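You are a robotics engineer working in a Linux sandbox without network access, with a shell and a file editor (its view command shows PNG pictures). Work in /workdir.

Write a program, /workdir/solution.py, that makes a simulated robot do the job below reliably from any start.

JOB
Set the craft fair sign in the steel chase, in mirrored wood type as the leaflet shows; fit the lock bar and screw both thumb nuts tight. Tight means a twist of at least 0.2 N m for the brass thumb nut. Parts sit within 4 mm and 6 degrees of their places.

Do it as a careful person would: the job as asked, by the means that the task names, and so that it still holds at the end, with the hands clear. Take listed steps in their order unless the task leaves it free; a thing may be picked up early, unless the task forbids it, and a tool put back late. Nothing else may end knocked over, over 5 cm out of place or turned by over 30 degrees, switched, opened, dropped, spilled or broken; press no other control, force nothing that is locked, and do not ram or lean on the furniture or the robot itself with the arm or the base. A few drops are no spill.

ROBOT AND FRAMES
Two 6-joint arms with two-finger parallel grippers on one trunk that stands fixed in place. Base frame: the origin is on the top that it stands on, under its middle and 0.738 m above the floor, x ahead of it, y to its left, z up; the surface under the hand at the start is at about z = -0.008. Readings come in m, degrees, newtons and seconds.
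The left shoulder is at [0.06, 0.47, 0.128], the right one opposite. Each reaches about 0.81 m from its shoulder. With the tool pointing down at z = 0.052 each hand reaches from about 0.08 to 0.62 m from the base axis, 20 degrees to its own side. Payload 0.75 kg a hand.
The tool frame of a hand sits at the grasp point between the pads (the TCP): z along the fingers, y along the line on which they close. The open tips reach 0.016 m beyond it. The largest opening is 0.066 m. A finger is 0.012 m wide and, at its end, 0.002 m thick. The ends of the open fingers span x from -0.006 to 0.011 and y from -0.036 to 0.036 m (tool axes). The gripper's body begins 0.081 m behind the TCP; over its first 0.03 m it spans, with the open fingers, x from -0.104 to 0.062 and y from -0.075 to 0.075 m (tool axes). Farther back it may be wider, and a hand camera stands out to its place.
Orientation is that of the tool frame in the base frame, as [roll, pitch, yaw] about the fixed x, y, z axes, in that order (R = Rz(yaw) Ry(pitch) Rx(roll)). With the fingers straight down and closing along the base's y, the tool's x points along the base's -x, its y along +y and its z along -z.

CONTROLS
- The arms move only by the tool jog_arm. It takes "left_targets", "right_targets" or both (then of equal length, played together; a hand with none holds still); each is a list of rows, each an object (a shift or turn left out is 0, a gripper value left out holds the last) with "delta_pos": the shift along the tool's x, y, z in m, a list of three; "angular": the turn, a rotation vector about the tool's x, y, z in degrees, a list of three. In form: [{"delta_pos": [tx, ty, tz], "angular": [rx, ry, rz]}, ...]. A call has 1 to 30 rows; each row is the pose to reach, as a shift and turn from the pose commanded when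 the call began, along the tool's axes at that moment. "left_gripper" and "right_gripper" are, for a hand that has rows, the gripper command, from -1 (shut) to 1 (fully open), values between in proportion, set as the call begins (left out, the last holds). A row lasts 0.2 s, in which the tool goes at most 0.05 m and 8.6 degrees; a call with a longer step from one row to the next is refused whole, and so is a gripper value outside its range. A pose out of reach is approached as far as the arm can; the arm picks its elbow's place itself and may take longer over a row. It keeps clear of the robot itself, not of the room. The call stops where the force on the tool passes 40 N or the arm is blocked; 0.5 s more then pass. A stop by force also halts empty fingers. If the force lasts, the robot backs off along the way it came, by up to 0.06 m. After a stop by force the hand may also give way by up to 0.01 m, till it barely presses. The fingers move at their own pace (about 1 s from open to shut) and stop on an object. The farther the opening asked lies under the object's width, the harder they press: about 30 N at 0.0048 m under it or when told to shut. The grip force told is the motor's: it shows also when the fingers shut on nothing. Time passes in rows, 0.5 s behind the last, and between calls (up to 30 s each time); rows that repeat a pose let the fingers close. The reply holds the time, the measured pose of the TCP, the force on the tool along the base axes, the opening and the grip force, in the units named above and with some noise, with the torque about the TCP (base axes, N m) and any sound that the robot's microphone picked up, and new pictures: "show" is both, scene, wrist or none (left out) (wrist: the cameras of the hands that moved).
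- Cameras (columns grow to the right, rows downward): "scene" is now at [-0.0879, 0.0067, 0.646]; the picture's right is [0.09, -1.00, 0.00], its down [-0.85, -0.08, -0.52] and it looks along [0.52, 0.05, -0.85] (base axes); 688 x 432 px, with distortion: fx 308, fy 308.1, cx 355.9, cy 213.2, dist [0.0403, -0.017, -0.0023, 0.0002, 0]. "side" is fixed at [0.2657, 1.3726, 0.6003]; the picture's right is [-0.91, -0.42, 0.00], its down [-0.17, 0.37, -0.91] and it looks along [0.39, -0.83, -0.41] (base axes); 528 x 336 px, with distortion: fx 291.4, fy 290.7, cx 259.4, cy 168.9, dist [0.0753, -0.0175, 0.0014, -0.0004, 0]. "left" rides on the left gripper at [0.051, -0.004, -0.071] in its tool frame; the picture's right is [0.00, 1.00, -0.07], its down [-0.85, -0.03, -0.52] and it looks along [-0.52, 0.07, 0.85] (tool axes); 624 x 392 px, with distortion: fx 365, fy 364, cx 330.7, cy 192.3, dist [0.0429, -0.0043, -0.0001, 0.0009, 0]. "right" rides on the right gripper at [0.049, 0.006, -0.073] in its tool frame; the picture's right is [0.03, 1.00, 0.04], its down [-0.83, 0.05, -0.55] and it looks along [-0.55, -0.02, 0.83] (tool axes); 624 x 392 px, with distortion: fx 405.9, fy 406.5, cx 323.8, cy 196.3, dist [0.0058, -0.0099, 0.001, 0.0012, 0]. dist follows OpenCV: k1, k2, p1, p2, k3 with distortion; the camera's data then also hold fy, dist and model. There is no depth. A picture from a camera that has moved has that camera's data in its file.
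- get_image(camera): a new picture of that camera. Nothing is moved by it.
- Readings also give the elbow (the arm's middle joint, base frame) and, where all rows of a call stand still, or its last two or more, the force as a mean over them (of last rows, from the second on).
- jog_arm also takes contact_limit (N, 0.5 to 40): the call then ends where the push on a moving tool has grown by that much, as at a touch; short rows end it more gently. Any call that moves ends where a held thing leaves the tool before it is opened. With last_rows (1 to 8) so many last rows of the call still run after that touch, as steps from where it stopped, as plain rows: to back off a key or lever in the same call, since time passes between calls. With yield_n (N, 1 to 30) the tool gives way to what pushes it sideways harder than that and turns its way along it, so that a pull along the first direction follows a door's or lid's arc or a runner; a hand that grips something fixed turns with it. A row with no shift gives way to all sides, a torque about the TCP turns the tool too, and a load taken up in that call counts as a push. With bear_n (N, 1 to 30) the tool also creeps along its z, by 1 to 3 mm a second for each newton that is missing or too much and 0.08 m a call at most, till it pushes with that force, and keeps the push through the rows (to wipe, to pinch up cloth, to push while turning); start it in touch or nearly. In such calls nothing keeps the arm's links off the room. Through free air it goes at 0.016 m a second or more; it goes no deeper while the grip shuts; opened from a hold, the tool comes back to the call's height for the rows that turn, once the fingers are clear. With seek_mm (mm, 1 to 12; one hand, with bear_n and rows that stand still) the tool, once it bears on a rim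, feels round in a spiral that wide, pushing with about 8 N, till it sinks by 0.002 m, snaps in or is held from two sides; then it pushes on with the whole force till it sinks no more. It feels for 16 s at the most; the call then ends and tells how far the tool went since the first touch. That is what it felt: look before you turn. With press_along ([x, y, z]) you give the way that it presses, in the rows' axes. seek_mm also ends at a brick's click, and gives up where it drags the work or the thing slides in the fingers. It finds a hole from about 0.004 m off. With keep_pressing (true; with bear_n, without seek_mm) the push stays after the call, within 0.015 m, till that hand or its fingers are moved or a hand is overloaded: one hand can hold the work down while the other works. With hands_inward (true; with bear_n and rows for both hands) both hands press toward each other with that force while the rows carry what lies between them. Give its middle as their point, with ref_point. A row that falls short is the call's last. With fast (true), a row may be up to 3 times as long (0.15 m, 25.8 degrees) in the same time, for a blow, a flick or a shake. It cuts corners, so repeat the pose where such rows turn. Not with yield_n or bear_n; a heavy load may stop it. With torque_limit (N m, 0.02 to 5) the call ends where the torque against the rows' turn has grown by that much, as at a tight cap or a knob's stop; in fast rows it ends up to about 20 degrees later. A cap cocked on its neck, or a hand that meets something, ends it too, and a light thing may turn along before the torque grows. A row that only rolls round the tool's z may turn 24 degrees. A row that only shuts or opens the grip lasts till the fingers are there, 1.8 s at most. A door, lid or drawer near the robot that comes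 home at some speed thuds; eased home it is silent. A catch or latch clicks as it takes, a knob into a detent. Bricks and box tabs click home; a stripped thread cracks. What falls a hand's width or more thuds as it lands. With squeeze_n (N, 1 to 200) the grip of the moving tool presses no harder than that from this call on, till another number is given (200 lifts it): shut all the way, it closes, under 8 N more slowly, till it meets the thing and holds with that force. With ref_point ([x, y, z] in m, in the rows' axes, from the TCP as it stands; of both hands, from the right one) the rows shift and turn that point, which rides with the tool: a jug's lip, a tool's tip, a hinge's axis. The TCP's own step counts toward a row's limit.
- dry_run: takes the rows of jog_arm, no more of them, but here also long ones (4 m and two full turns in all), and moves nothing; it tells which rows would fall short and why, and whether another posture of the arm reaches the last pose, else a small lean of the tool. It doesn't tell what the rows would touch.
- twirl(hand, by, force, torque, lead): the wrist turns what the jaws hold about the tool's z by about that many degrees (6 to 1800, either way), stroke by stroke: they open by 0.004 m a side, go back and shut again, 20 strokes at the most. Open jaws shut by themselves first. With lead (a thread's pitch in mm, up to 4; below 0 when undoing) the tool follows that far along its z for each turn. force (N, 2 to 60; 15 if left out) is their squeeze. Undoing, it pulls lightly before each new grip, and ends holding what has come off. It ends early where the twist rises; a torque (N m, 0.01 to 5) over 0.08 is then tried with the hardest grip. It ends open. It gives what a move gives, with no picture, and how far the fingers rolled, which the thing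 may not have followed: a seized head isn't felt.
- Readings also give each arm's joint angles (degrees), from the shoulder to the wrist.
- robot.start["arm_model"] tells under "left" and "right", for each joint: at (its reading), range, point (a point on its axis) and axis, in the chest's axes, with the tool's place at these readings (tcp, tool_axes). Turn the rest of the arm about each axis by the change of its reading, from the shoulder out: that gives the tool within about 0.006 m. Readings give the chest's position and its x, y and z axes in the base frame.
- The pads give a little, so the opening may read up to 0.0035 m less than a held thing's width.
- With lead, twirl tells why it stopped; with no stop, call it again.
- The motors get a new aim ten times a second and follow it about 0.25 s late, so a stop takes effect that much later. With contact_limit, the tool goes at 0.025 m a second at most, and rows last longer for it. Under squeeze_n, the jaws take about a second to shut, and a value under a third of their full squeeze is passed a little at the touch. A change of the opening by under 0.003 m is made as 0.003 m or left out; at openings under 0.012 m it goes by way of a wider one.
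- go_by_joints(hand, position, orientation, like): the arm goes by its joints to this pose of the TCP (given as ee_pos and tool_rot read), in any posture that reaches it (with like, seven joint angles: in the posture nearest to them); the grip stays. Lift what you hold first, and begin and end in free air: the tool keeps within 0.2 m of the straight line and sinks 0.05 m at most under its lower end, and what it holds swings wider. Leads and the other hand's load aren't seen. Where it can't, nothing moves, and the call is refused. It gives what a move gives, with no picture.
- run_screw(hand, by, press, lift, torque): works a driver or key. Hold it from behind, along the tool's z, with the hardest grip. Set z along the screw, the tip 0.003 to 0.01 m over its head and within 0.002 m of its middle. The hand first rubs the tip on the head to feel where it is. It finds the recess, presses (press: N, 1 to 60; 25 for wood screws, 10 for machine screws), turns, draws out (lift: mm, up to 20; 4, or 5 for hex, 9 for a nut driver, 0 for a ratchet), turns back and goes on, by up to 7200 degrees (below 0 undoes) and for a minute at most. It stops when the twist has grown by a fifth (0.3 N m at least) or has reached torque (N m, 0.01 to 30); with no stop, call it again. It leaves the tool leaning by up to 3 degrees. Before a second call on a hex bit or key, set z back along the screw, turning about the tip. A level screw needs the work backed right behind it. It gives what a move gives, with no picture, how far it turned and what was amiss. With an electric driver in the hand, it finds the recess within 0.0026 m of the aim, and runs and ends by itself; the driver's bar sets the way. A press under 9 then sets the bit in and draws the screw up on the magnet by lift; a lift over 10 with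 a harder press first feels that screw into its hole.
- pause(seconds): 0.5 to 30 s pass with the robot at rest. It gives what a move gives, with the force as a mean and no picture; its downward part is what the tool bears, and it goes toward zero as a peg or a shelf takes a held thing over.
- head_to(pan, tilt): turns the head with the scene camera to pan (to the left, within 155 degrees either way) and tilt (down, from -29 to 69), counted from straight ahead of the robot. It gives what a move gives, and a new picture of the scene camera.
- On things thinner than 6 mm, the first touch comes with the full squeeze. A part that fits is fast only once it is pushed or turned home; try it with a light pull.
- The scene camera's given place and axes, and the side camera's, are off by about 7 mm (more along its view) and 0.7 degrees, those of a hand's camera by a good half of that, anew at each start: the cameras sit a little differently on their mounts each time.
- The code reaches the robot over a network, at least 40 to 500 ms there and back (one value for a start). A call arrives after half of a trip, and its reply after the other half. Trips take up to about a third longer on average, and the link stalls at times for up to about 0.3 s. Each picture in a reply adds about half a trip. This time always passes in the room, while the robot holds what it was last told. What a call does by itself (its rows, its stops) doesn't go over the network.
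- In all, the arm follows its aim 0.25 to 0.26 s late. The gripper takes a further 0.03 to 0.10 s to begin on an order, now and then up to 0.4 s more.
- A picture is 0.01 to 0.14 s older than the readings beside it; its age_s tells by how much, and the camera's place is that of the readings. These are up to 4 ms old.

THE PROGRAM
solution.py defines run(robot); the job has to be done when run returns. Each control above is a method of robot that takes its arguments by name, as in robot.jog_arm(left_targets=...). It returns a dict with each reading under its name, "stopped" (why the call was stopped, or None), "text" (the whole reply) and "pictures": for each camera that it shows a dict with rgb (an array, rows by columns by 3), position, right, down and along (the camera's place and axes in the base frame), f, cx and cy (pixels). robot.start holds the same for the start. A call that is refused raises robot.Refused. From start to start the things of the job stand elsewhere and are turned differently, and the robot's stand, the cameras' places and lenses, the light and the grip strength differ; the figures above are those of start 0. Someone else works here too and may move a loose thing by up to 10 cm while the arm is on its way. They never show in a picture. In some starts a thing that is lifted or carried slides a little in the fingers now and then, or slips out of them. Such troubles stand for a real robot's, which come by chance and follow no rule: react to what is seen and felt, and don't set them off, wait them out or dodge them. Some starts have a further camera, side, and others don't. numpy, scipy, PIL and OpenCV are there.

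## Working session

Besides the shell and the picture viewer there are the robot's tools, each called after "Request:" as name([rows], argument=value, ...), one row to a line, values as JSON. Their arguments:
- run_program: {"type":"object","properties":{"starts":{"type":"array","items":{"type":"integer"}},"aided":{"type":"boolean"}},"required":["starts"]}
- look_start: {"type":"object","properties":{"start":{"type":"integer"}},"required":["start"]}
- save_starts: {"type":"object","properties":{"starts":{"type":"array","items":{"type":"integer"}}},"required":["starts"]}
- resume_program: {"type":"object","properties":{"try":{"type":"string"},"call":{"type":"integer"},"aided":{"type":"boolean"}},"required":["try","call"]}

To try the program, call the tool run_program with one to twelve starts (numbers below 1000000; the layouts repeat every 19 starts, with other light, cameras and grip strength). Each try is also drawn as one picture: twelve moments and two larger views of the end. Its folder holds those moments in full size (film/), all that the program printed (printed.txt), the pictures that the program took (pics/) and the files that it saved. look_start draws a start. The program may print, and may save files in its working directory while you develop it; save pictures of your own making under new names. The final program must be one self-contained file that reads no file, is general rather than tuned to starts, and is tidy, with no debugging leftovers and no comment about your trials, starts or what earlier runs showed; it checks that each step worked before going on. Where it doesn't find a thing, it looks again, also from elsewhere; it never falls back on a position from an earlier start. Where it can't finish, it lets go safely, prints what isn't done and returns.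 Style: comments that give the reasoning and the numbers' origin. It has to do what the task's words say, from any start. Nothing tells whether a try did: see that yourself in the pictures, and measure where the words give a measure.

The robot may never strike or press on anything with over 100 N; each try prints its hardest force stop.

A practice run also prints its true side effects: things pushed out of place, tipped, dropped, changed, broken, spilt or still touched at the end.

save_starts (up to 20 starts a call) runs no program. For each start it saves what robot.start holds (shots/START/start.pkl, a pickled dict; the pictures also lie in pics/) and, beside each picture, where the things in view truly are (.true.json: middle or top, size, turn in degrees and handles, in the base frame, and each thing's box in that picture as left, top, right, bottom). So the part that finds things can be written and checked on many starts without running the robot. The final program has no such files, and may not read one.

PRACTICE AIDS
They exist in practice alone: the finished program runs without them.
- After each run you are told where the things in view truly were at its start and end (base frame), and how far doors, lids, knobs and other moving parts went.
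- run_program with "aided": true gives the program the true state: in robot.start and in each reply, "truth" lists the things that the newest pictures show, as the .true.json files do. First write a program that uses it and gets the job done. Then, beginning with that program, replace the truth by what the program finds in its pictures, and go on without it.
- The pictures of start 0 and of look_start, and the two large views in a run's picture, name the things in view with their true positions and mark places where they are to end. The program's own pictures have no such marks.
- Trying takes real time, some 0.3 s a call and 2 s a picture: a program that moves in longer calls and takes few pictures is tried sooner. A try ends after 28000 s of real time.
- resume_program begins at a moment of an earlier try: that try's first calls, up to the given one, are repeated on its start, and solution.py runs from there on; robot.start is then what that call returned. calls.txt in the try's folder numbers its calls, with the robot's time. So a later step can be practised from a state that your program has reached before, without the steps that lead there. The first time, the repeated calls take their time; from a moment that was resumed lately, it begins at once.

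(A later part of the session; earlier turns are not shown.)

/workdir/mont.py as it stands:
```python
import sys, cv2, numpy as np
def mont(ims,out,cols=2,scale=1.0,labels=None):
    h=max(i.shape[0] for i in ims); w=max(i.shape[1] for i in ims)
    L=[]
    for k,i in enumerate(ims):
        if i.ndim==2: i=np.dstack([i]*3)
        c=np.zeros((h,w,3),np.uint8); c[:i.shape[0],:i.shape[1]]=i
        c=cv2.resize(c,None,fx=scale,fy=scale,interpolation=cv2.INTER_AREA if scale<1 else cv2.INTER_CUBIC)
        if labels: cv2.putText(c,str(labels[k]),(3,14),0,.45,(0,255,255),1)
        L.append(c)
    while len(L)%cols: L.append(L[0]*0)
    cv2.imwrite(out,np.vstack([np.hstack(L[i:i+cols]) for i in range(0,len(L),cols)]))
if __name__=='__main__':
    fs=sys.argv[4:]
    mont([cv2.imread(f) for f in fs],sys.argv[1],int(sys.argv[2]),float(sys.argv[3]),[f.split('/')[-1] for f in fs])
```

```bash
cd /workdir && cat src/50_parts.py src/55_find.py
```

```text
# ------------------------------------------------------------------------------------------------
# The parts
# ------------------------------------------------------------------------------------------------

# The line as the leaflet shows it, from left to right with the rail at the top. Type reads
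# backward, so it prints CRAFT * FAIR. The leaflet's steps (FAIR, flower, CRAFT) run the same way.
LINE = "RIAF*TFARC"

# All sizes below are measured in close pictures. A set is larger or smaller by some percent as a
# whole; that scale is measured on the chase.
BLOCK_LENGTH, BLOCK_WOOD, BLOCK_TOP = 34, 19.5, 22
BLOCK_WIDTHS = {"R": 26.5, "I": 13.15, "A": 28.3, "F": 20.85, "*": 31.2, "T": 22.7, "C": 24.6}
# In the chase's frame x points to the rail and y to the start of the line.
CHASE_HALF = (39.65, 181.3)
PLATE_TOP, RAIL_TOP, RAIL_FACE, END_BLOCK_FACE, SLOT_END = 8.7, 18.3, 21.4, -10.9, 122.85
STUD_X, STUD_Y, STUD_TOP, STUD_RADIUS = -24.35, 162.5, 31.15, 3
BAR_HALF, BAR_TOP, BAR_HOLE = (10.42, 179.45), 11.3, 3.3
NUT_RADIUS, NUT_TOP, NUT_HOLE = 11.5, 15, 2.75


def arc(middle, radii, first, last):
    return [(middle + radii[0] * np.cos(a), radii[1] * np.sin(a)) for a in np.radians(np.linspace(first, last, 17))]


def petals():
    petal = ((-30, 8.4), (-19, 11.1), (-12, 12.7), (-5, 13.7), (5, 13.7), (12, 12.7), (19, 11.1))
    return [(-r * np.sin((a + k) * DEGREE), r * np.cos((a + k) * DEGREE)) for k in range(0, 360, 60) for a, r in petal]


# The raised, mirrored signs, y toward the letter's top: rims run anticlockwise, holes clockwise.
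GLYPHS = {
    "R": [[(11.2, 14.5), (-2, 14.5), (-5.2, 14), (-7.9, 12.3), (-9.7, 9.4), (-10.1, 5.2), (-9.5, 2.2), (-7.9, -0.3),
           (-4.8, -2.7), (-11.1, -14.5), (-5.6, -14.5), (0.1, -3.4), (6.3, -3.4), (6.3, -14.5), (11.2, -14.5)],
          [(-4, 9), (-1.4, 10), (6.3, 10), (6.3, 1.2), (-2, 1.2), (-4.4, 2.8), (-5.1, 6.1)]],
    "I": [[(3.65, 14.5), (-3.65, 14.5), (-3.65, -14.5), (3.65, -14.5)]],
    "A": [[(3, 14.5), (-3, 14.5), (-12.1, -14.5), (-7.1, -14.5), (-4.9, -7), (4.9, -7), (7.1, -14.5), (12.1, -14.5)],
          [(0, 9.7), (3.7, -2.5), (-3.7, -2.5)]],
    "F": [[(8.3, 14.5), (-8.3, 14.5), (-8.3, 10), (3.8, 10), (3.8, 0.8), (-7.9, 0.8), (-7.9, -3.7), (3.8, -3.7),
           (3.8, -14.5), (8.3, -14.5)]],
    "*": [petals()],
    "T": [[(9.3, 14.5), (-9.3, 14.5), (-9.3, 10), (-2.3, 10), (-2.3, -14.5), (2.3, -14.5), (2.3, 10), (9.3, 10)]],
    "C": [arc(-0.65, (11.1, 14.8), -152.6, 152.6) + arc(-0.65, (6.7, 10.3), 150, -150)],
}


def box_lines(low, high, eye):
    """The edges of a box that belong to a face turned to the eye."""
    bounds = np.array([low, high], float)
    facing = np.array([eye < bounds[0], eye > bounds[1]])
    lines = []
    for along, one, other in ((0, 1, 2), (1, 2, 0), (2, 0, 1)):
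        for i, j in itertools.product((0, 1), repeat=2):
            if facing[i, one] or facing[j, other]:
                line = bounds.copy()
                line[:, one], line[:, other] = bounds[i, one], bounds[j, other]
                lines.append(line)
    return lines


def join_outlines(plain, dark=()):
    """Points, tangents, and whether it is dark to their left, of both kinds of sampled outlines."""
    points, tangents = (np.vstack(column) for column in zip(*plain, *dark))
    return points, tangents, np.arange(len(points)) >= sum(len(piece[0]) for piece in plain)


class Block:
    """Like the other shapes, it has its origin in the middle of its underside."""

    def __init__(self, sign):
        self.sign, self.width = sign, BLOCK_WIDTHS[sign]
        self.name = "flower" if sign == "*" else f"letter {sign}"
        self.reversible = sign in "I*"
        self.high = np.array([self.width / 2, BLOCK_LENGTH / 2, BLOCK_WOOD])
        self.low = self.high * (-1, -1, 0)
        self.boxes = [(self.low, self.high + (BLOCK_TOP - BLOCK_WOOD) * Z)]
        loops = [np.c_[loop, np.zeros(len(loop))] for loop in GLYPHS[sign]]
        self.rim, self.tangents = sample_lines([(loop[k - 1], loop[k]) for loop in loops for k in range(len(loop))], 1.2)
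        self.print = np.zeros((400, 400), np.uint8)
        cv2.fillPoly(self.print, [(10 * loop[:, :2] + 200).round().astype(np.int32) for loop in loops], 1)

    def inked(self, points):
        cells = np.clip(10 * points[..., :2] + 200.5, 0, 399).astype(int)
        return self.print[cells[..., 1], cells[..., 0]]

    def outline(self, eye):
        # The sign's walls are dark too: where one faces the eye, the wood begins at its foot.
        wall = (np.cross(self.tangents, Z) * (eye - self.rim)).sum(axis=1) > 0
        sign = self.rim + np.outer(np.where(wall, BLOCK_WOOD, BLOCK_TOP), Z), self.tangents
        legible = unit(eye - BLOCK_TOP * Z)[2] > 0.35
        return join_outlines([sample_lines(box_lines(self.low, self.high, eye), 2.5)], [sign] * int(legible))


class Chase:
    name = "chase"
    boxes = [np.array(box) for box in (
        ((-CHASE_HALF[0], -CHASE_HALF[1], 0), (*CHASE_HALF, PLATE_TOP)),
        ((RAIL_FACE, -CHASE_HALF[1], 0), (*CHASE_HALF, RAIL_TOP)),
        ((END_BLOCK_FACE, SLOT_END, 0), (*CHASE_HALF, RAIL_TOP)),
        ((END_BLOCK_FACE, -CHASE_HALF[1], 0), (CHASE_HALF[0], -SLOT_END, RAIL_TOP)),
        *(((STUD_X - STUD_RADIUS, y - STUD_RADIUS, 0), (STUD_X + STUD_RADIUS, y + STUD_RADIUS, STUD_TOP))
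          for y in (STUD_Y, -STUD_Y)))]

    @staticmethod
    def outline(eye):
        x, y = CHASE_HALF
        top = [(x, 0), (x, y), (END_BLOCK_FACE, y), (END_BLOCK_FACE, SLOT_END), (RAIL_FACE, SLOT_END), (RAIL_FACE, 0)]
        plate = [(-x, 0), (-x, y), (END_BLOCK_FACE, y)]
        half = np.array([((*a, z), (*b, z)) for path, z in ((top, RAIL_TOP), (plate, PLATE_TOP))
                         for a, b in zip(path, path[1:])])
        return join_outlines([sample_lines([*half, *(half * (1, -1, 1))], 3)])


class Bar:
    name = "lock bar"
    high = np.array([*BAR_HALF, BAR_TOP])
    low = high * (-1, -1, 0)
    boxes = [(low, high)]

    def outline(self, eye):
        mouths = [np.array([0, y, BAR_TOP * (eye[2] > 0)]) for y in (STUD_Y, -STUD_Y)]
        holes = [sample_circle(mouth, BAR_HOLE, 24) for mouth in mouths if abs(unit(eye - mouth)[2]) > 0.4]
        return join_outlines([sample_lines(box_lines(self.low, self.high, eye), 3)], holes)


class Nut:
    name = "thumb nut"
    boxes = [np.array([(-NUT_RADIUS, -NUT_RADIUS, 0), (NUT_RADIUS, NUT_RADIUS, NUT_TOP)])]

    @staticmethod
    def outline(eye):
        return join_outlines([sample_circle(NUT_TOP * Z, NUT_RADIUS, 40)], [sample_circle(NUT_TOP * Z, NUT_HOLE, 20)])


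BLOCKS = {sign: Block(sign) for sign in GLYPHS}
CHASE, BAR, NUT = Chase(), Bar(), Nut()


@dataclass(eq=False)
class Part:
    """A shape at a pose. Support is the share of its outline that the pictures bore out."""

    shape: object
    pose: np.ndarray
    scale: float
    support: float = 0

    def point(self, nominal):
        return carry(self.pose, self.scale * np.array(nominal))

    @property
    def middle(self):
        return self.point(np.mean(self.shape.boxes[0], axis=0))

    @property
    def lean(self):
        return angle(self.pose[:3, 2], Z)

    def distance(self, points):
        local = carry(inverse(self.pose), points)
        return np.min([box_distance(local, self.scale * low, self.scale * high) for low, high in self.shape.boxes], axis=0)

    def outline(self, view):
        """The part of its outline that lies in the free part of a picture."""
        points, tangents, rising = self.shape.outline(carry(inverse(self.pose), view.eye) / self.scale)
        shown = view.shows(self.point(points))
        return self.point(points[shown]), tangents[shown] @ self.pose[:3, :3].T, rising[shown]


# How far a part may be from its first guess: along and about (degrees) its own axes, and in scale.
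LYING = (10, 10, 0, 0, 0, 10, 0)
ON_SIDE = (0, 10, 10, 10, 0, 0, 0)
UPRIGHT = (10, 10, 5, 0, 0, 10, 0)
STEADY = (4, 4, 4, 4, 4, 4, 0)
LOOSE = (10, 10, 10, 15, 15, 15, 0)
RESIZED = (10, 10, 0, 0, 0, 10, 0.05)


def fit(part, views, freedom=LYING, reaches=(3, 2, 1, 0.7)):
    """The part moved till its outline lies on the pictures' edges, sought within reaches (mm)."""
    guess, part = part, replace(part, support=0)
    axes = np.eye(7)
    axes[:6, :6] = np.kron(np.eye(2), part.pose[:3, :3])
    spread = np.maximum(freedom, 1e-5) * np.repeat([1, DEGREE, 1], (3, 3, 1))
    stiffness = axes / spread**2 @ axes.T
    for reach in reaches:
        rows = []
        for view in views:
            points, tangents, rising = part.outline(view)
            if len(points) < 12:
                continue
            within = max(2, round(reach * view.focal[0] / np.median(norm(points - view.eye, axis=1))))
            pixels, normals, weights = view.edges(points, tangents, rising, within)
            errors, slopes = view.pulls(points, pixels, normals)
            levers = points - part.pose[:3, 3]
            slopes = np.c_[slopes, np.cross(levers, slopes), (levers * slopes).sum(axis=1)]
            rows.append(np.c_[weights, errors / within, slopes / within])
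        if not rows:
            return replace(guess, support=0)
        rows = np.vstack(rows)
        weights, errors, slopes = rows[:, 0], rows[:, 1], rows[:, 2:]
        drift = np.r_[gap(guess.pose, part.pose), part.scale - guess.scale]
        step, _ = robust_step(errors, slopes, weights, 0.2, stiffness, drift)
        support = np.mean(weights * np.exp(-((errors - slopes @ step) / 0.5) ** 2))
        part = Part(part.shape, nudge(part.pose, step), part.scale + step[6], support)
    return part


def best(parts):
    return max(parts, key=lambda part: part.support, default=None)


def distinct(parts, distance):
    """The best supported of each group of parts that lie on one spot."""
    kept = []
    for part in sorted(parts, key=lambda part: -part.support):
        if all(norm(part.middle - other.middle) > distance for other in kept):
            kept.append(part)
    return kept
# ------------------------------------------------------------------------------------------------
# Finding the parts
# ------------------------------------------------------------------------------------------------

# The bench as a map of 2 mm cells: the board and a margin as wide as a part may be moved.
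CELL = 2
BENCH = np.stack(np.meshgrid(*(np.arange(-half - 130, half + 130, CELL) for half in BOARD), [0.0], indexing="ij"),
                 axis=-1)[:, :, 0]
ON_BOARD = (abs(BENCH[..., :2]) < BLUE_FACE).all(axis=2)


def from_above(view, image, height):
    """An image as a map of the bench at a height, and where it is seen at under 55 degrees."""
    cells = BENCH + height * Z
    pixels = view.project(cells)
    return pick(image, pixels), (pick(view.free, pixels) > 0) & (unit(view.eye - cells)[..., 2] > 0.57)


def colour_map(views, height, test):
    """The cells of which most views show a tint (green and blue over red) that passes the test."""
    votes = np.zeros(BENCH.shape[:2])
    for view in views:
        tint, seen = from_above(view, view.tint, height)
        votes += seen * np.where(test(tint[..., 0], tint[..., 1]), 1, -0.9)
    return votes > 0


def patches(cells):
    """The connected patches of a map, each as its cells' places, the largest first."""
    count, labels = cv2.connectedComponents(cv2.morphologyEx(cells.astype(np.uint8), cv2.MORPH_OPEN, disc(3)))
    return sorted((BENCH[labels == label] for label in range(1, count)), key=len, reverse=True)


def long_pose(patch):
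    """The middle of a long patch with y along it, to the left, and its length."""
    corners = cv2.boxPoints(cv2.minAreaRect(patch[:, :2].astype(np.float32)))
    along = max(corners[1] - corners[0], corners[2] - corners[1], key=norm)
    along = along * np.copysign(1, along[1])
    return shift(*corners.mean(axis=0), 0) @ turn(Z, np.arctan2(-along[0], along[1]) / DEGREE), norm(along)


def ground(point):
    return 0 if (abs(point[:2]) < BOARD).all() else TABLE


def find_chase(views):
    steel = colour_map(views, 13, lambda green, blue: (blue > -0.22) & (blue < BLUE) & (abs(green) < 0.15))
    found = []
    for patch in patches(cv2.morphologyEx((steel & ON_BOARD).astype(np.uint8), cv2.MORPH_OPEN, disc(11)))[:1]:
        pose, length = long_pose(patch)
        scale = np.clip(length / (2 * CHASE_HALF[1]), 0.95, 1.07)
        for way in (0, 180):
            found.append(fit(Part(CHASE, pose @ turn(Z, way), scale), views, RESIZED, (10, 7, 4, 2, 1, 1)))
    return best(part for part in found if part.support > 0.4)


def find_bar(views, scale):
    """The bar, flat or on its edge. It is the reddest wood, but glare can pale a stretch of it."""
    on_edge = shift(-scale * BAR_TOP / 2, 0, scale * BAR_HALF[0]) @ turn(Y, 90)
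    found = []
    for limit in (-0.42, -0.35, -0.28):
        red = colour_map(views, 7, lambda green, blue: (green < limit) & (blue < limit))
        for patch in patches(cv2.morphologyEx(red.astype(np.uint8), cv2.MORPH_CLOSE, np.ones((1, 21)))):
            pose, length = long_pose(patch)
            if not 250 < length < 450 or len(patch) * CELL**2 > 45 * length:
                continue
            # The first fit is to the redness alone, where shadows make no edges.
            tinted = [view.showing(400 * np.clip(view.tint[..., [0, 0, 0]] - limit, -0.1, 0.1)) for view in views]
            # One end of the patch or the other is an end of the bar.
            places = [pose @ shift(0, end * (length / 2 - scale * BAR_HALF[1]), ground(pose[:3, 3])) for end in (1, -1)]
            for lie, freedom in ((np.eye(4), LYING), (on_edge, ON_SIDE)):
                rough = [fit(Part(BAR, place @ lie, scale), tinted, freedom, (9, 6, 4, 2)) for place in places]
                found += [fit(part, views, freedom, (2, 1, 1)) for part in rough]
        if found and best(found).support > 0.6:
            break
    return best(part for part in found if part.support > 0.3)


def find_nuts(views, scale):
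    """Brass has less blue to its green than any wood; how much less depends on the camera."""
    found = []
    for view in views:
        tint, seen = from_above(view, view.tint, NUT_TOP)
        spots = []
        for limit in (-1.2, -0.9, -0.7, -0.45):
            for patch in patches(seen & (tint[..., 1] - tint[..., 0] < limit) & (tint[..., 0] > -0.36)):
                spot = patch.mean(axis=0)
                if 250 < len(patch) * CELL**2 < 900 and norm(patch - spot, axis=1).max() < 22:
                    spots += [spot] * all(norm(spot - other) > 3 for other in spots)
        for spot in spots:
            # Its side shows too and draws the patch toward the camera, by half its height.
            spot = spot + (spot - view.eye) * (1, 1, 0) * NUT_TOP / 3 / view.eye[2]
            found.append(fit(Part(NUT, shift(*spot[:2], ground(spot)), scale), [view]))
    return distinct([part for part in found if part.support > 0.6], 15)


class GlyphBank:
    """Small pictures of each sign at each turn and slant, as seen along the line of sight."""

    SIZE, STEP, SLIDE = 30, 1.5, 5

    def __init__(self):
        slants = [(0, 0), *((30, a) for a in range(0, 180, 45)), *((48, a) for a in range(0, 180, 30))]
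        fine = self._plane(3 * self.SIZE, self.STEP / 3)
        self.entries, faces, prints = [], [], []
        for shape, (slant, way) in itertools.product(BLOCKS.values(), slants):
            for yaw in range(0, 180 if shape.reversible else 360, 15):
                axes = (turn(Z, way) @ turn(X, slant) @ turn(Z, yaw - way))[:3, :3]
                points = fine @ np.linalg.inv(axes[:2, :2]).T
                self.entries.append((shape, axes))
                faces.append(self._shrunk((abs(points) < shape.high[:2]).all(axis=2)) > 0.7)
                prints.append(-self._shrunk(shape.inked(points)))
        self.faces = np.array(faces, np.float32)
        self.areas = self.faces.sum(axis=1)
        prints = self.faces * (prints - ((self.faces * prints).sum(axis=1) / self.areas)[:, None])
        self.prints = unit(prints).astype(np.float32)

    @staticmethod
    def _plane(count, step):
        return np.stack(np.meshgrid(*2 * [step * (np.arange(count) - (count - 1) / 2)]), axis=-1)

    @staticmethod
    def _shrunk(image):
        return cv2.GaussianBlur(image.astype(np.float32), (0, 0), 1.6)[1::3, 1::3].ravel()

    def guesses(self, view, spot, scale):
        """The blocks whose sign best correlates with the picture round a spot."""
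        toward = unit(view.eye - spot)
        right = unit(np.cross(toward, view.camera[:3, 1]))
        sight = np.c_[right, np.cross(toward, right), toward]
        plane = spot + self._plane(3 * (self.SIZE + 2 * self.SLIDE), scale * self.STEP / 3) @ sight[:, :2].T
        # In green the red flower is as dark as the ink.
        patch = cv2.blur(pick(view.rgb, view.project(plane))[..., 1], (3, 3))[1::3, 1::3]
        windows = np.lib.stride_tricks.sliding_window_view(patch - patch.mean(), (self.SIZE, self.SIZE))
        windows = windows.reshape(-1, self.SIZE**2)
        spread = windows**2 @ self.faces.T - (windows @ self.faces.T) ** 2 / self.areas
        match = windows @ self.prints.T / np.sqrt(np.maximum(spread, 0) + 25 * self.areas)
        slides = self._plane(2 * self.SLIDE + 1, scale * self.STEP).reshape(-1, 2) @ sight[:, :2].T
        peaks = match.max(axis=0)
        tried = []
        for index in np.argsort(-peaks)[:40]:
            shape, axes = self.entries[index]
            if peaks[index] < max(0.6, peaks.max() - 0.12) or shape in tried:
                continue
            tried.append(shape)
            face = spot + slides[match[:, index].argmax()]
            # Most blocks lie level; if not, a slant toward the camera and one away from it look alike.
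            up, mirror = unit(np.cross(Z, np.cross(sight @ axes[:, 1], toward))), np.diag([1, 1, -1])
            level = frame(np.c_[np.cross(up, Z), up, Z], view.hit(view.project(face), ground(face) + scale * 21))
            for pose, freedom in ((level, UPRIGHT), (frame(sight @ axes, face), LOOSE),
                                  (frame(sight @ mirror @ axes @ mirror, face), LOOSE)):
                # The flower repeats every 60 degrees, but its block does not.
                for yaw in (0, 60, 120) if shape.sign == "*" else (0,):
                    guess = Part(shape, pose @ shift(0, 0, -scale * 21) @ turn(Z, yaw), scale)
                    yield fit(guess, [view], freedom, (5, 3, 2))


@functools.cache
def glyph_bank():
    return GlyphBank()


def likeness(block, view):
    """The correlation of the picture with the ink and the wood that the block would show."""
    shape = block.shape
    eye = carry(inverse(block.pose), view.eye) / block.scale - BLOCK_TOP * Z
    if unit(eye)[2] < 0.35:
        return 0
    face = lattice(shape.high * (-1, -1, 1) + (1, 1, 0), shape.high - (1, 1, 0), 1.2)
    wall = eye / eye[2] * (BLOCK_TOP - BLOCK_WOOD)
    ink = np.mean([np.max([shape.inked(face + near + k * wall) for k in (0, 0.5, 1)], axis=0)
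                   for near in 0.6 * np.array([X, Y, -X, -Y])], axis=0)
    shown = view.shows(block.point(face))
    if shown.mean() < 0.7:
        return 0
    red, green, blue = view.at(view.rgb, block.point(face[shown])).T
    wood = ink[shown] < 0.5
    # The wood is warm in colour and some three times as bright as the ink.
    if wood.all() or not wood.any() or blue[wood].mean() > 0.85 * red[wood].mean():
        return 0
    if green[wood].mean() < 1.5 * green[~wood].mean():
        return 0
    # Shade on the wood and gloss on the ink are cut off.
    green = np.log(np.clip(green, np.median(green[~wood]), np.median(green[wood])) + 5)
    return -np.cov(ink[shown], green)[0, 1] / np.sqrt(ink[shown].var() * (green.var() + 0.002))


def levelled(part, views, heights):
    """The part refitted as lying flat, if it nearly does so at one of the heights."""
    height = min(heights, key=lambda z: abs(z - part.pose[2, 3]))
    if part.lean > 12 or abs(height - part.pose[2, 3]) > 6:
        return part
    face = part.point(BLOCK_TOP * Z)
    pose = aligned(part.pose, part.pose[:3, 2], Z)
    pose[:3, 3] = views[0].hit(views[0].project(face), height + part.scale * BLOCK_TOP) - part.scale * BLOCK_TOP * Z
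    flat = fit(replace(part, pose=pose), views, LYING, (2, 1, 0.7))
    return flat if flat.support > part.support - 0.06 else part


def block_at(view, spot, scale):
    """The block whose sign the picture shows round a spot, if any."""
    found = [fit(guess, [view], LOOSE, (2, 1, 0.7)) for guess in glyph_bank().guesses(view, spot, scale)]
    scores = [likeness(block, view) for block in found]
    # Any dark strip looks somewhat like an I, so that letter has to match better.
    ranks = {block: score + block.support - block.lean / 1000 for block, score in zip(found, scores)
             if min(score - 0.84, block.support - 0.58) > 0.08 * (block.shape.sign == "I")}
    return max(ranks, key=ranks.get, default=None)


def seen_again(block, view):
    """The block measured anew in a close picture; None if it isn't within about a centimetre."""
    found = []
    for offset in (0 * X, *np.vstack([4 * np.eye(3), -4 * np.eye(3), 8 * np.eye(3), -8 * np.eye(3)])):
        guess = replace(block, pose=block.pose @ shift(*offset))
        guess = fit(fit(guess, [view], STEADY, (4, 3)), [view], LOOSE, (2, 1.5, 1, 0.7))
        if guess.support > 0.6 and likeness(guess, view) > 0.7:
            found.append(guess)
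            if guess.support > 0.78:
                break
    return best(found)


def find_blocks(view, scale):
    """The blocks whose sign a picture shows. In blue, both inks are darker than all around them."""
    rgb, seen = from_above(view, view.rgb, 16)
    blue = np.log(rgb[..., 2] + 4)
    dark = cv2.morphologyEx(blue, cv2.MORPH_BLACKHAT, np.ones((13, 13))) > 0.5
    wood = rgb[..., 0] > 1.15 * rgb[..., 2] + 8
    ink = cv2.GaussianBlur((dark & seen).astype(np.float32), (0, 0), 4)
    peaks = (ink == cv2.dilate(ink, disc(7))) & (ink > 0.2) & (cv2.blur(wood.astype(np.float32), (15, 15)) > 0.15)
    found = [block_at(view, spot + 16 * Z, scale) for spot in BENCH[peaks & seen]]
    return distinct(filter(None, found), 10)
```

```bash
cd /workdir && cat src/65_bench.py src/70_shop.py src/75_type.py src/90_run.py
```

```text
# ------------------------------------------------------------------------------------------------
# What lies where, and where there is room for a hand
# ------------------------------------------------------------------------------------------------


@functools.cache
def hand_points(opening):
    """Points on a hand in its tool frame, and the distance that each should keep from things."""
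    fingers = []
    for depth in (0, 4, 8, 14, 22, 32, 45, 60):
        back, out = depth * INNER_EDGE, depth * OUTER_EDGE
        finger = lattice((PAD_X[0] + back[0], opening / 2, TIP - depth),
                         (PAD_X[1] + out[0], opening / 2 + TIP_THICKNESS + out[1], TIP - depth), 4 + depth / 5)
        fingers += [finger, finger * (1, -1, 1)]
    # The gripper's body as the robot's description gives it, the camera and the wrist.
    bulk = [lattice((-104, -75, -111), (62, 75, -81), 30), lattice((35, -22, -80), (68, 22, -64), 22),
            lattice((-35, -35, -230), (35, 35, -140), 45)]
    points = np.vstack(fingers + bulk)
    return points, np.clip(0.08 * (TIP - points[:, 2]), 0, 8)


def surroundings(points, base):
    """How far points are from all that isn't a part, given the pose of the robot's base frame."""
    far = 2000
    robot = carry(inverse(base), points)
    pole = norm(robot[:, :2], axis=1)
    mirrored = np.c_[robot[:, 0] - 60, abs(robot[:, 1]) - 470, robot[:, 2]]
    waist = norm(mirrored[:, :2], axis=1)
    return np.min([
        points[:, 2] - TABLE,
        box_distance(points, np.r_[-BOARD, -far], np.r_[BOARD, 0]),
        # The leaflet stands 15 mm or more behind the board and leans back by 33 degrees.
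        np.maximum(0.85 * (BOARD[0] + 15 - points[:, 0]) + 0.52 * (points[:, 2] - TABLE), abs(points[:, 1]) - 300),
        # Other people's things, up to 100 mm high, may lie beyond the board's right end.
        np.maximum(0.8 * (points[:, 1] + BOARD[1] + 50) + 0.6 * (points[:, 2] - TABLE), points[:, 2] - 90),
        # The head's pole and its foot; each arm's plate, foot and shoulder.
        pole - 40, np.maximum(pole - 62, robot[:, 2] - 70),
        box_distance(mirrored, np.array([-far, -106, -far]), np.array([112, 106, 6])),
        np.maximum(waist - 105, robot[:, 2] - 30), np.maximum(waist - 72, robot[:, 2] - 200)], axis=0)


def slot(index):
    """A block's place in the chase's frame, with the line packed against its first end."""
    along = SLOT_END - sum(BLOCK_WIDTHS[sign] for sign in LINE[:index]) - BLOCK_WIDTHS[LINE[index]] / 2
    return np.array([RAIL_FACE - BLOCK_LENGTH / 2, along, PLATE_TOP])


@dataclass
class Bench:
    """The parts where they were last seen."""

    chase: Part = None
    bar: Part = None
    blocks: list = field(default_factory=list)
    nuts: list = field(default_factory=list)

    @property
    def scale(self):
        return self.chase.scale

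    @property
    def parts(self):
        return [part for part in (self.chase, self.bar, *self.blocks, *self.nuts) if part]

    @property
    def floors(self):
        return TABLE, 0, self.scale * PLATE_TOP

    def in_chase(self, nominal):
        """The pose at a place of the chase, with the chase's axes."""
        return frame(self.chase.pose[:3, :3], self.chase.point(nominal))

    def place(self, index):
        """The pose of a block in the line: its top points to the rail."""
        return self.in_chase(slot(index)) @ turn(Z, -90)

    def distance(self, points, base, ignore=()):
        near = [part for part in self.parts if part not in ignore and part.distance(points[0]) < 220]
        return np.min([surroundings(points, base), *(part.distance(points) for part in near)], axis=0)

    def room(self, arm, tool, opening, ignore=()):
        """How many mm a hand has to spare at a pose."""
        points, margins = hand_points(round(opening))
        return (self.distance(carry(tool, points), arm.locator.base, ignore) - margins).min()

    def reachable(self, arm, tool, opening, ignore=(), room=0):
        return joint_room(arm.rough_joints(tool)) > 0 and self.room(arm, tool, opening, ignore) > room

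    def note_block(self, block):
        """Takes a block in, in place of what was thought to lie on its spot."""
        self.blocks = [other for other in self.blocks if norm(other.middle - block.middle) > 12] + [block]

    def note_blocks(self, view):
        """Takes in the blocks that a picture shows, and strikes those that it shows to be gone."""
        found = [levelled(block, [view], self.floors) for block in find_blocks(view, self.scale)]
        for block in list(self.blocks):
            steep = unit(view.eye - block.middle) @ block.pose[:3, 2] > 0.75
            if steep and view.shows(block.point(lattice(*block.shape.boxes[0], 12))).all():
                if all(norm(other.middle - block.middle) > 12 for other in found) and likeness(block, view) < 0.5:
                    self.blocks.remove(block)
        for block in found:
            # What is known may come from a closer look, so it stays if this picture agrees.
            if not any(known.shape is block.shape and likeness(known, view) > likeness(block, view) - 0.15
                       and norm(known.middle - block.middle) < 12 for known in self.blocks):
                self.note_block(block)

    def without_parts(self, view, parts):
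        """The view with some parts taken out of its free area."""
        view = copy.copy(view)
        view.free = view.free.copy()
        for part in parts:
            low, high = part.shape.boxes[0]
            points = part.point(lattice(low - 2, high + 2, 40))
            points = points[(points - view.eye) @ view.camera[:3, 2] > 20]
            if len(points):
                cv2.fillConvexPoly(view.free, cv2.convexHull(view.project(points).astype(np.int32)), 0)
        return view
# ------------------------------------------------------------------------------------------------
# Getting about and looking
# ------------------------------------------------------------------------------------------------

# The first looks, in the base frame: a picture from OVERVIEW mm covers about this spacing.
OVERVIEW = 280
SURVEY = {"left": (540, 380, 220, 60), "right": (-110, -280)}
SURVEY_AHEAD = (190, 310, 430)
# The ray, in the camera's axes, on which a thing is well clear of the fingers and the picture's rim.
AIM = unit(np.array([0, -0.24, 1]))


class Shop:
    """The robot at the bench."""

    def __init__(self, robot):
        self.rig, self.bench = Rig(robot), Bench()
        self.arms = self.rig.arms
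        self.parked = set()

    @staticmethod
    def parking(arm):
        """In the base frame: high before its own shoulder, out of the other arm's reach."""
        return shift(300, 420 * arm.side, 250) @ TOOL_DOWN

    def park(self, arm):
        if arm not in self.parked:
            self.move(arm, arm.locator.base @ self.parking(arm))
            self.parked.add(arm)

    def move(self, arm, tool, opening=None):
        """Takes a hand through free air, by the flattest path that has room."""
        arm.regain_command()
        goal, choices = arm.joints_for(tool), []
        for bulge in ((0, 0), (0, 25), (50, 25), (0, 60), (100, 60)):
            path = arm.swing(goal, *bulge)
            rooms = [self.bench.room(arm, arm.locator.true_pose(arm.linkage.tool(joints)), arm.opening) for joints in path]
            choices.append((min(rooms), path))
            if min(rooms) > min(22, rooms[0] - 2, rooms[-1] - 2):
                break
        self.parked.discard(arm)
        return arm.follow(max(choices, key=lambda choice: choice[0])[1], opening)

    def travel(self, arm, tool, opening=None):
        """Like move, with the other arm out of the way."""
        for other in self.arms:
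            if other is not arm:
                self.park(other)
        return self.move(arm, tool, opening)

    def look_at(self, point, distance=OVERVIEW, arms=None, toward_eye=Z):
        """Brings a camera to where it sees a point from about a direction; gives the arm, if any can."""
        choices = []
        for arm, yaw, pitch in itertools.product(arms or self.arms, range(0, 360, 15), range(-30, 31, 10)):
            tool = turn(Z, yaw) @ TOOL_DOWN @ turn(Y, pitch)
            tool[:3, 3] = point - carry(tool @ arm.locator.mount, distance * AIM)
            joints, camera = arm.rough_joints(tool), tool @ arm.locator.mount
            if joint_room(joints) > 0:
                # Off the wanted direction is bad, and so is a long way or a view off the grid.
                beyond = camera[:3, 3] + camera[:3, 2] * camera[2, 3] / max(0.1, -camera[2, 2])
                cost = max(10, angle(camera[:3, 3] - point, toward_eye)) + abs(joints - arm.joints).max() / 25
                cost += np.maximum(abs(beyond[:2]) - BOARD + 60, 0).sum() / 8 + 6 * (arm in self.parked)
                choices.append((cost + 5 * abs(np.sin(yaw * DEGREE)), arm, tool))
        for _, arm, tool in sorted(choices, key=lambda choice: choice[0]):
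            if self.bench.room(arm, tool, FULL_OPENING) > 20:
                self.travel(arm, tool, FULL_OPENING)
                return arm
        return None

    def survey(self):
        """Parks the hands, looks over the bench and finds the chase and all else that shows."""
        for arm in 2 * self.arms:
            if not arm.in_step:
                arm.command = self.parking(arm)
                arm.regain_command()
        self.parked.update(self.arms)
        views = []
        for arm in self.arms:
            own = [arm.picture()]
            arm.locator.mount = own[0].camera
            for column, y in enumerate(SURVEY[arm.name]):
                for x in SURVEY_AHEAD[::(-1) ** column]:
                    if self.look_at(carry(arm.locator.base, (x, y, 10)), arms=[arm]):
                        own.append(arm.picture())
            if not arm.locator.calibrate(own):
                raise Stuck("the work board was not found, so nothing is set")
            views += own
        bench = self.bench
        bench.chase = self.search(find_chase, np.zeros(3), views)
        if not bench.chase:
            raise Stuck("the chase was not found, so nothing is set")
        bench.bar = find_bar(views, bench.scale)
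        bench.nuts = find_nuts(views, bench.scale)
        for view in views:
            bench.note_blocks(view)
        note('survey', bench.scale, ''.join(b.shape.sign for b in bench.blocks), len(bench.nuts), bool(bench.bar))  #DEV
        return views

    def search(self, find, around, views=()):
        """Looks at ever more of the bench, outward from a spot, till find gives something for the views."""
        views = list(views)
        cells = BENCH.reshape(-1, 3)
        unseen = (surroundings(cells + 20 * Z, self.arms[0].locator.base) > 5) & (abs(cells[:, :2]) < BOARD + 100).all(axis=1)
        unseen = unseen.reshape(ON_BOARD.shape)
        fresh = views
        while True:
            for view in fresh:
                unseen &= cv2.erode(from_above(view, view.free, 15)[1].astype(np.uint8), disc(25)) == 0
            found = find(views) if fresh else None
            if found or not unseen.any():
                return found
            spots = BENCH[unseen]
            nearest = spots[norm(spots - around, axis=1).argmin()]
            unseen &= norm(BENCH - nearest, axis=2) > 40
            arm = self.look_at(spots[norm(spots - nearest, axis=1) < 70].mean(axis=0) + 15 * Z)
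            fresh = [arm.look()] if arm else []
            views = views + fresh
            note('search', nearest)  #DEV
            if fresh and self.bench.chase:
                self.bench.note_blocks(fresh[0])
# ------------------------------------------------------------------------------------------------
# Setting the type
# ------------------------------------------------------------------------------------------------

HOVER = 42
# A block is taken by its ends, with the fingertips this high up it: in the chase they are then
# 2.4 mm above the rail.
SETTING_GRIP = 12
# It comes down this far from the rail and from its neighbour, and is then pushed as far beyond
# them, so that it ends against both although the arm stops a millimetre or so off its aim.
PLAY = 2.5


@dataclass
class Move:
    """A way to take a part: the tool's pose and the part's width there, and the part's pose to be."""

    arm: Arm
    tool: np.ndarray
    width: float
    target: np.ndarray = None
    cost: float = 0

    @property
    def opening(self):
        return self.width + 12


def above(pose, height=HOVER):
    """Lifted to where a held block passes over all that lies on the bench."""
    return moved(pose, (height + max(0, 34 - pose[2, 3])) * Z)


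def tool_at(point, closing, tilt):
    """The tool with its fingertips at a point, as steep as the closing line allows, then tilted."""
    forward = unit(closing * closing[2] - Z)
    return frame(np.c_[np.cross(closing, forward), closing, forward], point) @ turn(Y, tilt) @ shift(*-FINGERTIP)


def feasible(shop, move, tool, ignore, opening):
    return all(shop.bench.reachable(move.arm, pose, opening, ignore, 0.5) for pose in (tool, above(tool)))


def setting_move(shop, block, index, original=None):
    """The best way to take a block straight to its place in the line, if there is one."""
    if block.lean > 8:
        return None
    bench, moves = shop.bench, []
    ignore = [block, original]
    for arm, flip, tilt in itertools.product(shop.arms, (1, -1), (0, 10, -10, 20, -20)):
        tool = tool_at(block.point((SETTING_GRIP + abs(tilt) / 20) * Z), flip * block.pose[:3, 1], tilt)
        for way in (0, 180) if block.shape.reversible else (0,):
            move = Move(arm, tool, block.scale * BLOCK_LENGTH, bench.place(index) @ turn(Z, way))
            there = move.target @ inverse(block.pose) @ tool
            spare = min(joint_room(arm.rough_joints(pose)) for pose in (tool, there))
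            if spare > 0 and feasible(shop, move, tool, ignore, move.opening):
                if feasible(shop, move, there, bench.blocks, move.width):
                    moves.append(replace(move, cost=abs(tilt) + max(0, 12 - spare) + (there[:3, 0] @ bench.chase.pose[:3, 1] > 0)))
    return min(moves, key=lambda move: move.cost, default=None)


def free_spots(shop, part, radius):
    """Spots on the board with room round them for a part and the fingers."""
    bench = shop.bench
    spots = lattice(np.r_[24 - BOARD, 0], np.r_[BOARD - 24, 0], 15)
    distances = [other.distance(spots + 5 * Z) for other in bench.parts if other is not part]
    return spots[np.min(distances, axis=0) > radius]


def resting(part, axes, spot):
    """The pose at which a part with these axes touches the bench, its middle over a spot."""
    posed = replace(part, pose=frame(axes, 0))
    lowest = posed.point(lattice(*part.shape.boxes[0], 1000))[:, 2].min()
    return frame(axes, spot - (*posed.middle[:2], lowest))


def staging_move(shop, block, index):
    """A way to put a block down face up where it can be taken to its place from.

    That rights a block that leans or lies on its side, and hands one over to the other arm. The
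    tool can tilt by some 35 degrees each way; a block that is let go 20 degrees short of flat
    falls flat. One that lies face down gets as far as its side.
    """
    bench, moves = shop.bench, []
    goal = bench.place(index)[:3, 3]
    for arm, axis, flip, tilt in itertools.product(shop.arms, (1, 0), (1, -1), (0, 12, -12, 24, -24, 36, -36)):
        closing = flip * block.pose[:3, axis]
        if abs(closing[2]) < 0.75:
            tool = tool_at(block.point(BLOCK_WOOD / 2 * Z), closing, tilt) @ shift(0, 0, 2)
            move = Move(arm, tool, 2 * block.scale * block.shape.high[axis])
            if feasible(shop, move, tool, [block], move.opening):
                moves.append(move)
    ways = []
    for move in moves:
        forward, across = move.tool[:3, 2], np.cross(move.tool[:3, 1], block.pose[:3, 2])
        for up, detour in ((block.pose[:3, 2], 0), (across, 200), (-across, 200)):
            short = max(0, angle(-forward, up) - 34)
            if short <= 22 and (not detour or block.lean > 120):
                up = spin(unit(np.cross(up, -forward)) * short * DEGREE) @ up
                cost = max(angle(-forward, Z), angle(-forward, up)) + 2 * short + detour
                ways.append((cost, move, aligned(block.pose, up, Z)))
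    # The arm nearer the place is to fetch it; the spot should suit both arms and be near the way.
    fetcher = min(shop.arms, key=lambda arm: arm.stretch(goal))
    spots = free_spots(shop, block, 40)
    for _, move, lie in sorted(ways, key=lambda way: way[0]):
        def awkward(spot):
            far = sum(max(0, abs(arm.stretch(spot) - 380) - 130) ** 2 / 8 for arm in (move.arm, fetcher))
            return far + norm(spot - goal) + 1.2 * norm(spot - block.middle)

        for spot, yaw in itertools.product(sorted(spots, key=awkward)[:12], range(0, 360, 30)):
            target = resting(block, (turn(Z, yaw) @ lie)[:3, :3], spot)
            if feasible(shop, move, target @ inverse(block.pose) @ move.tool, [block], move.opening):
                flat = replace(block, pose=resting(block, aligned(target, target[:3, 2], Z)[:3, :3], spot))
                if lie[2, 2] < 0.7 or setting_move(shop, flat, index, block):
                    return replace(move, target=target)
    return None


def take(shop, move):
    """Grips a part and lifts it; False, with the hand open again, if the fingers didn't find it."""
    arm = move.arm
    arm.glide(move.tool @ shift(0, 0, -12), move.tool, pace=5)
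    arm.settle(move.tool, 1.2)
    note('  at grasp', six(gap(move.tool, arm.pose)))  #DEV
    arm.grip(0)
    note('  shut', arm.opening - move.width, six(gap(move.tool, arm.pose)))  #DEV
    gripped = -5 < arm.opening - move.width < 2
    if not gripped:
        arm.grip(move.opening)
    arm.glide(above(move.tool), pace=10)
    return gripped


def let_go(arm, width):
    arm.grip(width + 9)
    arm.glide(arm.pose @ shift(0, 0, -12), above(arm.pose), pace=8)


def holding(move):
    return move.arm.opening > move.width - 6


def grip_on(shop, move, block, grip):
    """How the block sits in the tool frame, from a new picture; None if it doesn't show there."""
    view = move.arm.look()
    held = seen_again(replace(block, pose=move.arm.pose @ grip), view)
    note('  held', held and six(gap(grip, inverse(move.arm.pose) @ held.pose)), held and held.support)  #DEV
    return None if held is None else inverse(move.arm.pose) @ held.pose


def push_home(shop, move, block, index, grip):
    """Lowers the held block into the chase and slides it against the rail and its neighbour."""
    arm, axes = move.arm, shop.bench.chase.pose[:3, :3]
    last = index == len(LINE) - 1

    def tool(*offset):
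        return moved(move.target, axes @ offset) @ inverse(grip)

    arm.glide(tool(-PLAY, -PLAY, 13), pace=5)
    arm.settle(tool(-PLAY, -PLAY, 13), 1)
    grip = grip_on(shop, move, block, grip)
    if last:
        arm.glide(tool(-PLAY, 1, 13), tool(-PLAY, 0.5, 0.5), pace=2.5)
    else:
        arm.glide(tool(-PLAY, -PLAY, 0.5), pace=2.5)
    note('  low', axes.T @ gap(tool(0, 0, 0), arm.pose)[:3])  #DEV
    arm.glide(tool(PLAY, PLAY, 0), pace=2)
    note('  home', axes.T @ gap(tool(0, 0, 0), arm.pose)[:3])  #DEV


def move_block(shop, block, index):
    bench = shop.bench
    for _ in range(4):
        move = setting_move(shop, block, index)
        direct = move is not None
        move = move or staging_move(shop, block, index)
        if move is None:
            raise Stuck("no way to take the " + block.shape.name)
        note('move', index, block.shape.sign, block.middle.round(), round(block.lean), move.arm.name, 'direct' if direct else move.target[:3, 3].round(), round(angle(move.tool[:3, 2], -Z)))  #DEV
        distance, degrees = apart(move.arm.pose, above(move.tool))
        if _ and distance < 15 and degrees < 15:
            break
        shop.travel(move.arm, above(move.tool), FULL_OPENING)
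        view = move.arm.look()
        found = seen_again(block, view)
        if not found:
            note('  gone')  #DEV
            bench.blocks.remove(block)
            bench.note_blocks(view)
            return
        block = levelled(found, [view], bench.floors)
        bench.note_block(block)
    arm = move.arm
    arm.grip(move.opening)
    if not take(shop, move):
        return
    bench.blocks.remove(block)
    grip = inverse(move.tool) @ block.pose
    shop.travel(arm, above(move.target @ inverse(grip)))
    grip = grip_on(shop, move, block, grip) if holding(move) else None
    if grip is None:
        note('  lost', arm.opening)  #DEV
        return
    if direct:
        push_home(shop, move, block, index, grip)
    else:
        arm.glide(moved(move.target, 0.5 * Z) @ inverse(grip), pace=4)
    let_go(arm, move.width)
    view = arm.look()
    chase = fit(bench.chase, [bench.without_parts(view, [*bench.blocks, replace(block, pose=move.target)])], (1, 1, 0, 0, 0, 0.3, 0))
    found = seen_again(replace(block, pose=move.target), view)
    if found:
        block = levelled(found, [view], bench.floors)
        note('  placed', six(gap(inverse(bench.chase.pose) @ move.target, inverse(bench.chase.pose) @ block.pose)), 'chase', six(gap(bench.chase.pose, chase.pose))[[0, 1, 5]], chase.support)  #DEV
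        bench.note_block(block)


def set_line(shop):
    bench, done = shop.bench, []
    for index, sign in enumerate(LINE):
        around = np.zeros(3)
        for _ in range(5):
            def loose(views=None):
                return [block for block in bench.blocks if block.shape.sign == sign
                        and all(norm(block.middle[:2] - bench.place(k)[:2, 3]) > 6 for k in range(index))]
            if not loose() and not shop.search(loose, around):
                raise Stuck("missing " + sign)
            block = min(loose(), key=lambda block: norm(block.middle - bench.place(index)[:3, 3]))
            if norm(block.pose[:3, 3] - bench.place(index)[:3, 3]) < 4:
                break
            around = block.middle
            move_block(shop, block, index)
def run(robot):
    shop = Shop(robot)
    try:
        shop.survey()
        set_line(shop)
    except Stuck as trouble:
        print("Not done:", trouble)
    for arm in shop.arms:
        shop.park(arm)
```

```bash
cd /workdir && cat build.sh dev/rec.py dev/lib.py dev/show.py; ls runs/010_start4
```

```text
#!/bin/bash
# build.sh [extra files]: joins src/*.py (and development files) into solution.py; without extras, lines ending in #DEV are dropped
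cd /workdir
python3 - "$@" <<'PY'
import glob,sys
parts=[open(f).read().strip('\n') for f in sorted(glob.glob('src/*.py'))+sys.argv[1:]]
t='\n\n\n'.join(parts)+'\n'
if len(sys.argv)==1: t=''.join(l for l in t.splitlines(True) if not l.rstrip().endswith('#DEV'))
open('solution.py','w').write(t)
PY
python3 -c "import ast;ast.parse(open('/workdir/solution.py').read())" && wc -l solution.py
# ---- development only: records every call for offline replay
import pickle as _pickle, traceback as _traceback
np.set_printoptions(precision=2,suppress=True,linewidth=200)
class Recorder:
    def __init__(s,robot):
        s.robot=robot;s.start=robot.start;s.Refused=robot.Refused;s.f=open('rec.pkl','wb');s.n=0;s.put('start',{},robot.start)
    def put(s,name,kw,r):
        if isinstance(r,dict):
            r=dict(r);r['pictures']={k:{**p,'rgb':cv2.imencode('.png',p['rgb'])[1]} for k,p in (r.get('pictures') or {}).items() if k in('left','right')}
        _pickle.dump((name,kw,r),s.f);s.f.flush()
    def __getattr__(s,name):
        def f(**kw):
            s.n+=1
            try: r=getattr(s.robot,name)(**kw)
            except s.robot.Refused as e: s.put(name,kw,str(e));note('REFUSED',name,str(e)[:200]);raise
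            s.put(name,kw,r)
            extra=[l for l in r['text'].split('\n') if not l.startswith(('time','left_','right_','chest','head pan','left joints','right joints','picture','image'))]
            if r['stopped'] or extra: note('  >',name,r['stopped'],' / '.join(extra)[:400])
            return r
        return f
_REC=[];_LOG=[]
def note(*a):
    _LOG[0].write(f'{_REC[0].n} '+' '.join('%.2f'%x if isinstance(x,float) else str(x) for x in a)+'\n');_LOG[0].flush()
def six(d): return np.round(np.r_[d[:3],d[3:6]/DEGREE],2)
def recorded(main):
    def run(robot):
        _REC[:]=[Recorder(robot)];_LOG[:]=[open('notes.txt','w')]
        main(_REC[0])
    return run
run=recorded(run)
import glob,pickle,time,sys,os
sys.path.insert(0,'/workdir')
for _f in sorted(glob.glob('/workdir/src/*.py')): exec(compile(open(_f).read(),_f,'exec'))
from mont import mont
from lay import things
np.set_printoptions(precision=2,suppress=True,linewidth=200)
SIDES={'left':1,'right':-1}
def rpose(r,h): return frame(Rotation.from_euler('xyz',r[h+'_tool_rot'],degrees=True).as_matrix(),1000*np.array(r[h+'_ee_pos']))
def truth_board(s):
    for k in (s%19,s%19+19,s%19+38):
        b=[t for t in things(k) if 'board' in t['name']]
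        if b: b=b[0];return shift(*np.array([*b['centre'][:2],b['foot_top_z'][1]])*1000)@turn(Z,b['yaw']+90)
def oldviews(run,tags=('survey',)):
    st,log=pickle.load(open(f'/workdir/runs/{run}/log.pkl','rb')); out=[];L={}
    for h in SIDES:
        V=[]
        for l in log:
            if l['h']==h and l['r'].get('pictures') and h in l['r']['pictures'] and l['tag'] in set(tags)|{'survey'}:
                v=View(l['r']['pictures'][h],rpose(l['r'],h),1000*l['r'][h+'_width']);v.tag=l['tag'];v.h=h;v.truth=l['r'].get('truth',[]);V.append(v)
        L[h]=Locator(Linkage(SIDES[h])); assert L[h].calibrate([v for v in V if v.tag=='survey'])
        for v in V:
            if v.tag!='survey': v.ok=L[h].locate(v)
        out+=V
    return out,L
def sixfmt(d): return np.round(np.r_[d[:3],d[3:6]/DEGREE],2)
def draw(v,P=(),k=1,gain=1.3,col=(0,0,255),im=None):
    if im is None: im=cv2.resize(np.clip(v.rgb*gain,0,255).astype(np.uint8)[...,::-1],None,fx=k,fy=k,interpolation=cv2.INTER_CUBIC)
    if len(P):
        for u in (v.project(np.array(P,float))+.5)*k:
            if 0<=u[0]<im.shape[1] and 0<=u[1]<im.shape[0]: im[int(u[1]),int(u[0])]=col
    return im
def crop(v,im,P,r,k=1):
    u=v.project(np.array(P,float))*k; return cv2.getRectSubPix(im,(2*r,2*r),(int(u[0])+.5,int(u[1])+.5))
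OLD=[('005_start0',0),('005_start2',2),('005_start5',5),('008_start6',6),('008_start7',7),('008_start10',10),('008_start12',12),('008_start15',15),('008_start16',16)]
def yawof(p): return np.degrees(np.arctan2(p.pose[1,0],p.pose[0,0]))
def cached(run):
    f=f'/workdir/v/views_{run}.pkl'
    if not os.path.exists(f):
        V,L=oldviews(run,('tilted','oblique','close'))
        for v in V: v.__dict__.pop('tint',None)
        pickle.dump((V,L),open(f,'wb'))
    return pickle.load(open(f,'rb'))
def tparts(s,T=None):
    I=inverse(truth_board(s)); b=np.degrees(np.arctan2(I[1,0],I[0,0]))
    return [(t['name'],carry(I,np.array(t['centre'])*1000),t['yaw']+b,t['tilt']) for t in (T or things(s)) if 'yaw' in t]
def six(d): return sixfmt(d)
def note(*a):
    if NOTES: print(*('%.2f'%x if isinstance(x,float) else x for x in a))
NOTES=True
def records(run):
    out=[];f=open(glob.glob(f'/workdir/runs/{run}/rec.pkl')[0],'rb')
    while True:
        try: out.append(pickle.load(f))
        except (EOFError,pickle.UnpicklingError): return out
def decode(r): return {**r,'pictures':{k:{**p,'rgb':cv2.imdecode(p['rgb'],1)} for k,p in r['pictures'].items()}}
class Halt(BaseException): pass
class Replay:
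    class Refused(Exception): pass
    def __init__(s,R,stop): s.R=R;s.n=0;s.stop=stop;s.start=decode(R[0][2])
    def __getattr__(s,name):
        def f(**kw):
            s.n+=1
            if s.n>s.stop or s.n>=len(s.R): raise Halt
            n,k,r=s.R[s.n]
            if n!=name or set(k)!=set(kw): print('diverged at',s.n);raise Halt
            if isinstance(r,str): raise s.Refused(r)
            return decode(r)
        return f
def port(p):
    if p is None: return None
    sh=BLOCKS[p.shape.sign] if hasattr(p.shape,'sign') else {'chase':CHASE,'lock bar':BAR,'thumb nut':NUT}[p.shape.name]
    return Part(sh,p.pose.copy(),p.scale,p.support)
def replay(run):
    """Replays a run with its own program; gives per picture call: camera, tool, bench, locators (cached)."""
    d=glob.glob(f'/workdir/runs/{run}')[0];R=records(run)
    if not os.path.exists(d+'/state.pkl'):
        import types;m=types.ModuleType('old');sys.modules['old']=m;ns=m.__dict__
        src=open(d+'/solution.py').read().replace('run=recorded(run)','');exec(compile(src,'old','exec'),ns);ns['note']=lambda *a:None
        rb=Replay(R,1e9);S={};shops=[];init=ns['Shop'].__init__;pic=ns['Arm'].picture
        def i2(s,r): init(s,r);shops.append(s)
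        def p2(a,*k,**kw):
            v=pic(a,*k,**kw);b=shops[0].bench
            S[rb.n]=[a.name,v,[(getattr(p.shape,'sign',p.shape.name),p.pose.copy(),p.scale) for p in b.parts],[(x.locator.state.copy(),copy.copy(x.locator.covariance),x.locator.mount,x.locator.last_reading) for x in shops[0].arms]]
            for k in list(S)[:-60]: S[k][1].__dict__.pop('tint',None)
            return v
        ns['Shop'].__init__=i2;ns['Arm'].picture=p2
        try: ns['run'](rb)
        except Halt: pass
        except Exception as e: print('crash',repr(e))
        M={a.name:a.locator.mount for a in shops[0].arms}
        pickle.dump({k:(h,v.camera,M[h],P,L) for k,(h,v,P,L) in S.items()},open(d+'/state.pkl','wb'))
    S=pickle.load(open(d+'/state.pkl','rb'))
    def at(n):
        h,cam,mount,P,L=S[n];r=decode(R[n][2]);v=View(r['pictures'][h],rpose(r,h),1000*r[h+'_width']);v.camera=mount;v.mask_fingers();v.camera=cam;v.tool=cam@inverse(mount);v.h=h;v.truth=r.get('truth',[]);v.n=n
        shop=Shop(Replay(R,0));shop.rig.reply=r;b=shop.bench
        for k,pose,sc in P:
            if k=='chase': b.chase=Part(CHASE,pose,sc)
            elif k=='lock bar': b.bar=Part(BAR,pose,sc)
            elif k=='thumb nut': b.nuts.append(Part(NUT,pose,sc))
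            else: b.blocks.append(Part(BLOCKS[k],pose,sc))
        for a,l in zip(shop.arms,L): a.locator.state,a.locator.covariance,a.locator.mount,a.locator.last_reading=copy.deepcopy(l)
        v.shop=shop;v.bench=b;return v
    at.calls=list(S);at.R=R
    return at
# show.py run cols scale n1 n2 ...  -> v/a.png (nearest picture at or before each call)
exec(open('/workdir/dev/lib.py').read())
R=records(sys.argv[1]);ims=[];lab=[]
for n in map(int,sys.argv[4:]):
    while isinstance(R[n][2],str) or not R[n][2]['pictures']: n-=1
    for k,p in decode(R[n][2])['pictures'].items(): ims.append(np.clip(p['rgb'][...,::-1]*1.3,0,255).astype(np.uint8));lab.append(f'{n} {k}')
mont(ims,'v/a.png',int(sys.argv[2]),float(sys.argv[3]),lab)
calls.txt
film
film.png
notes.txt
pics
printed.txt
rec.pkl
solution.py
```

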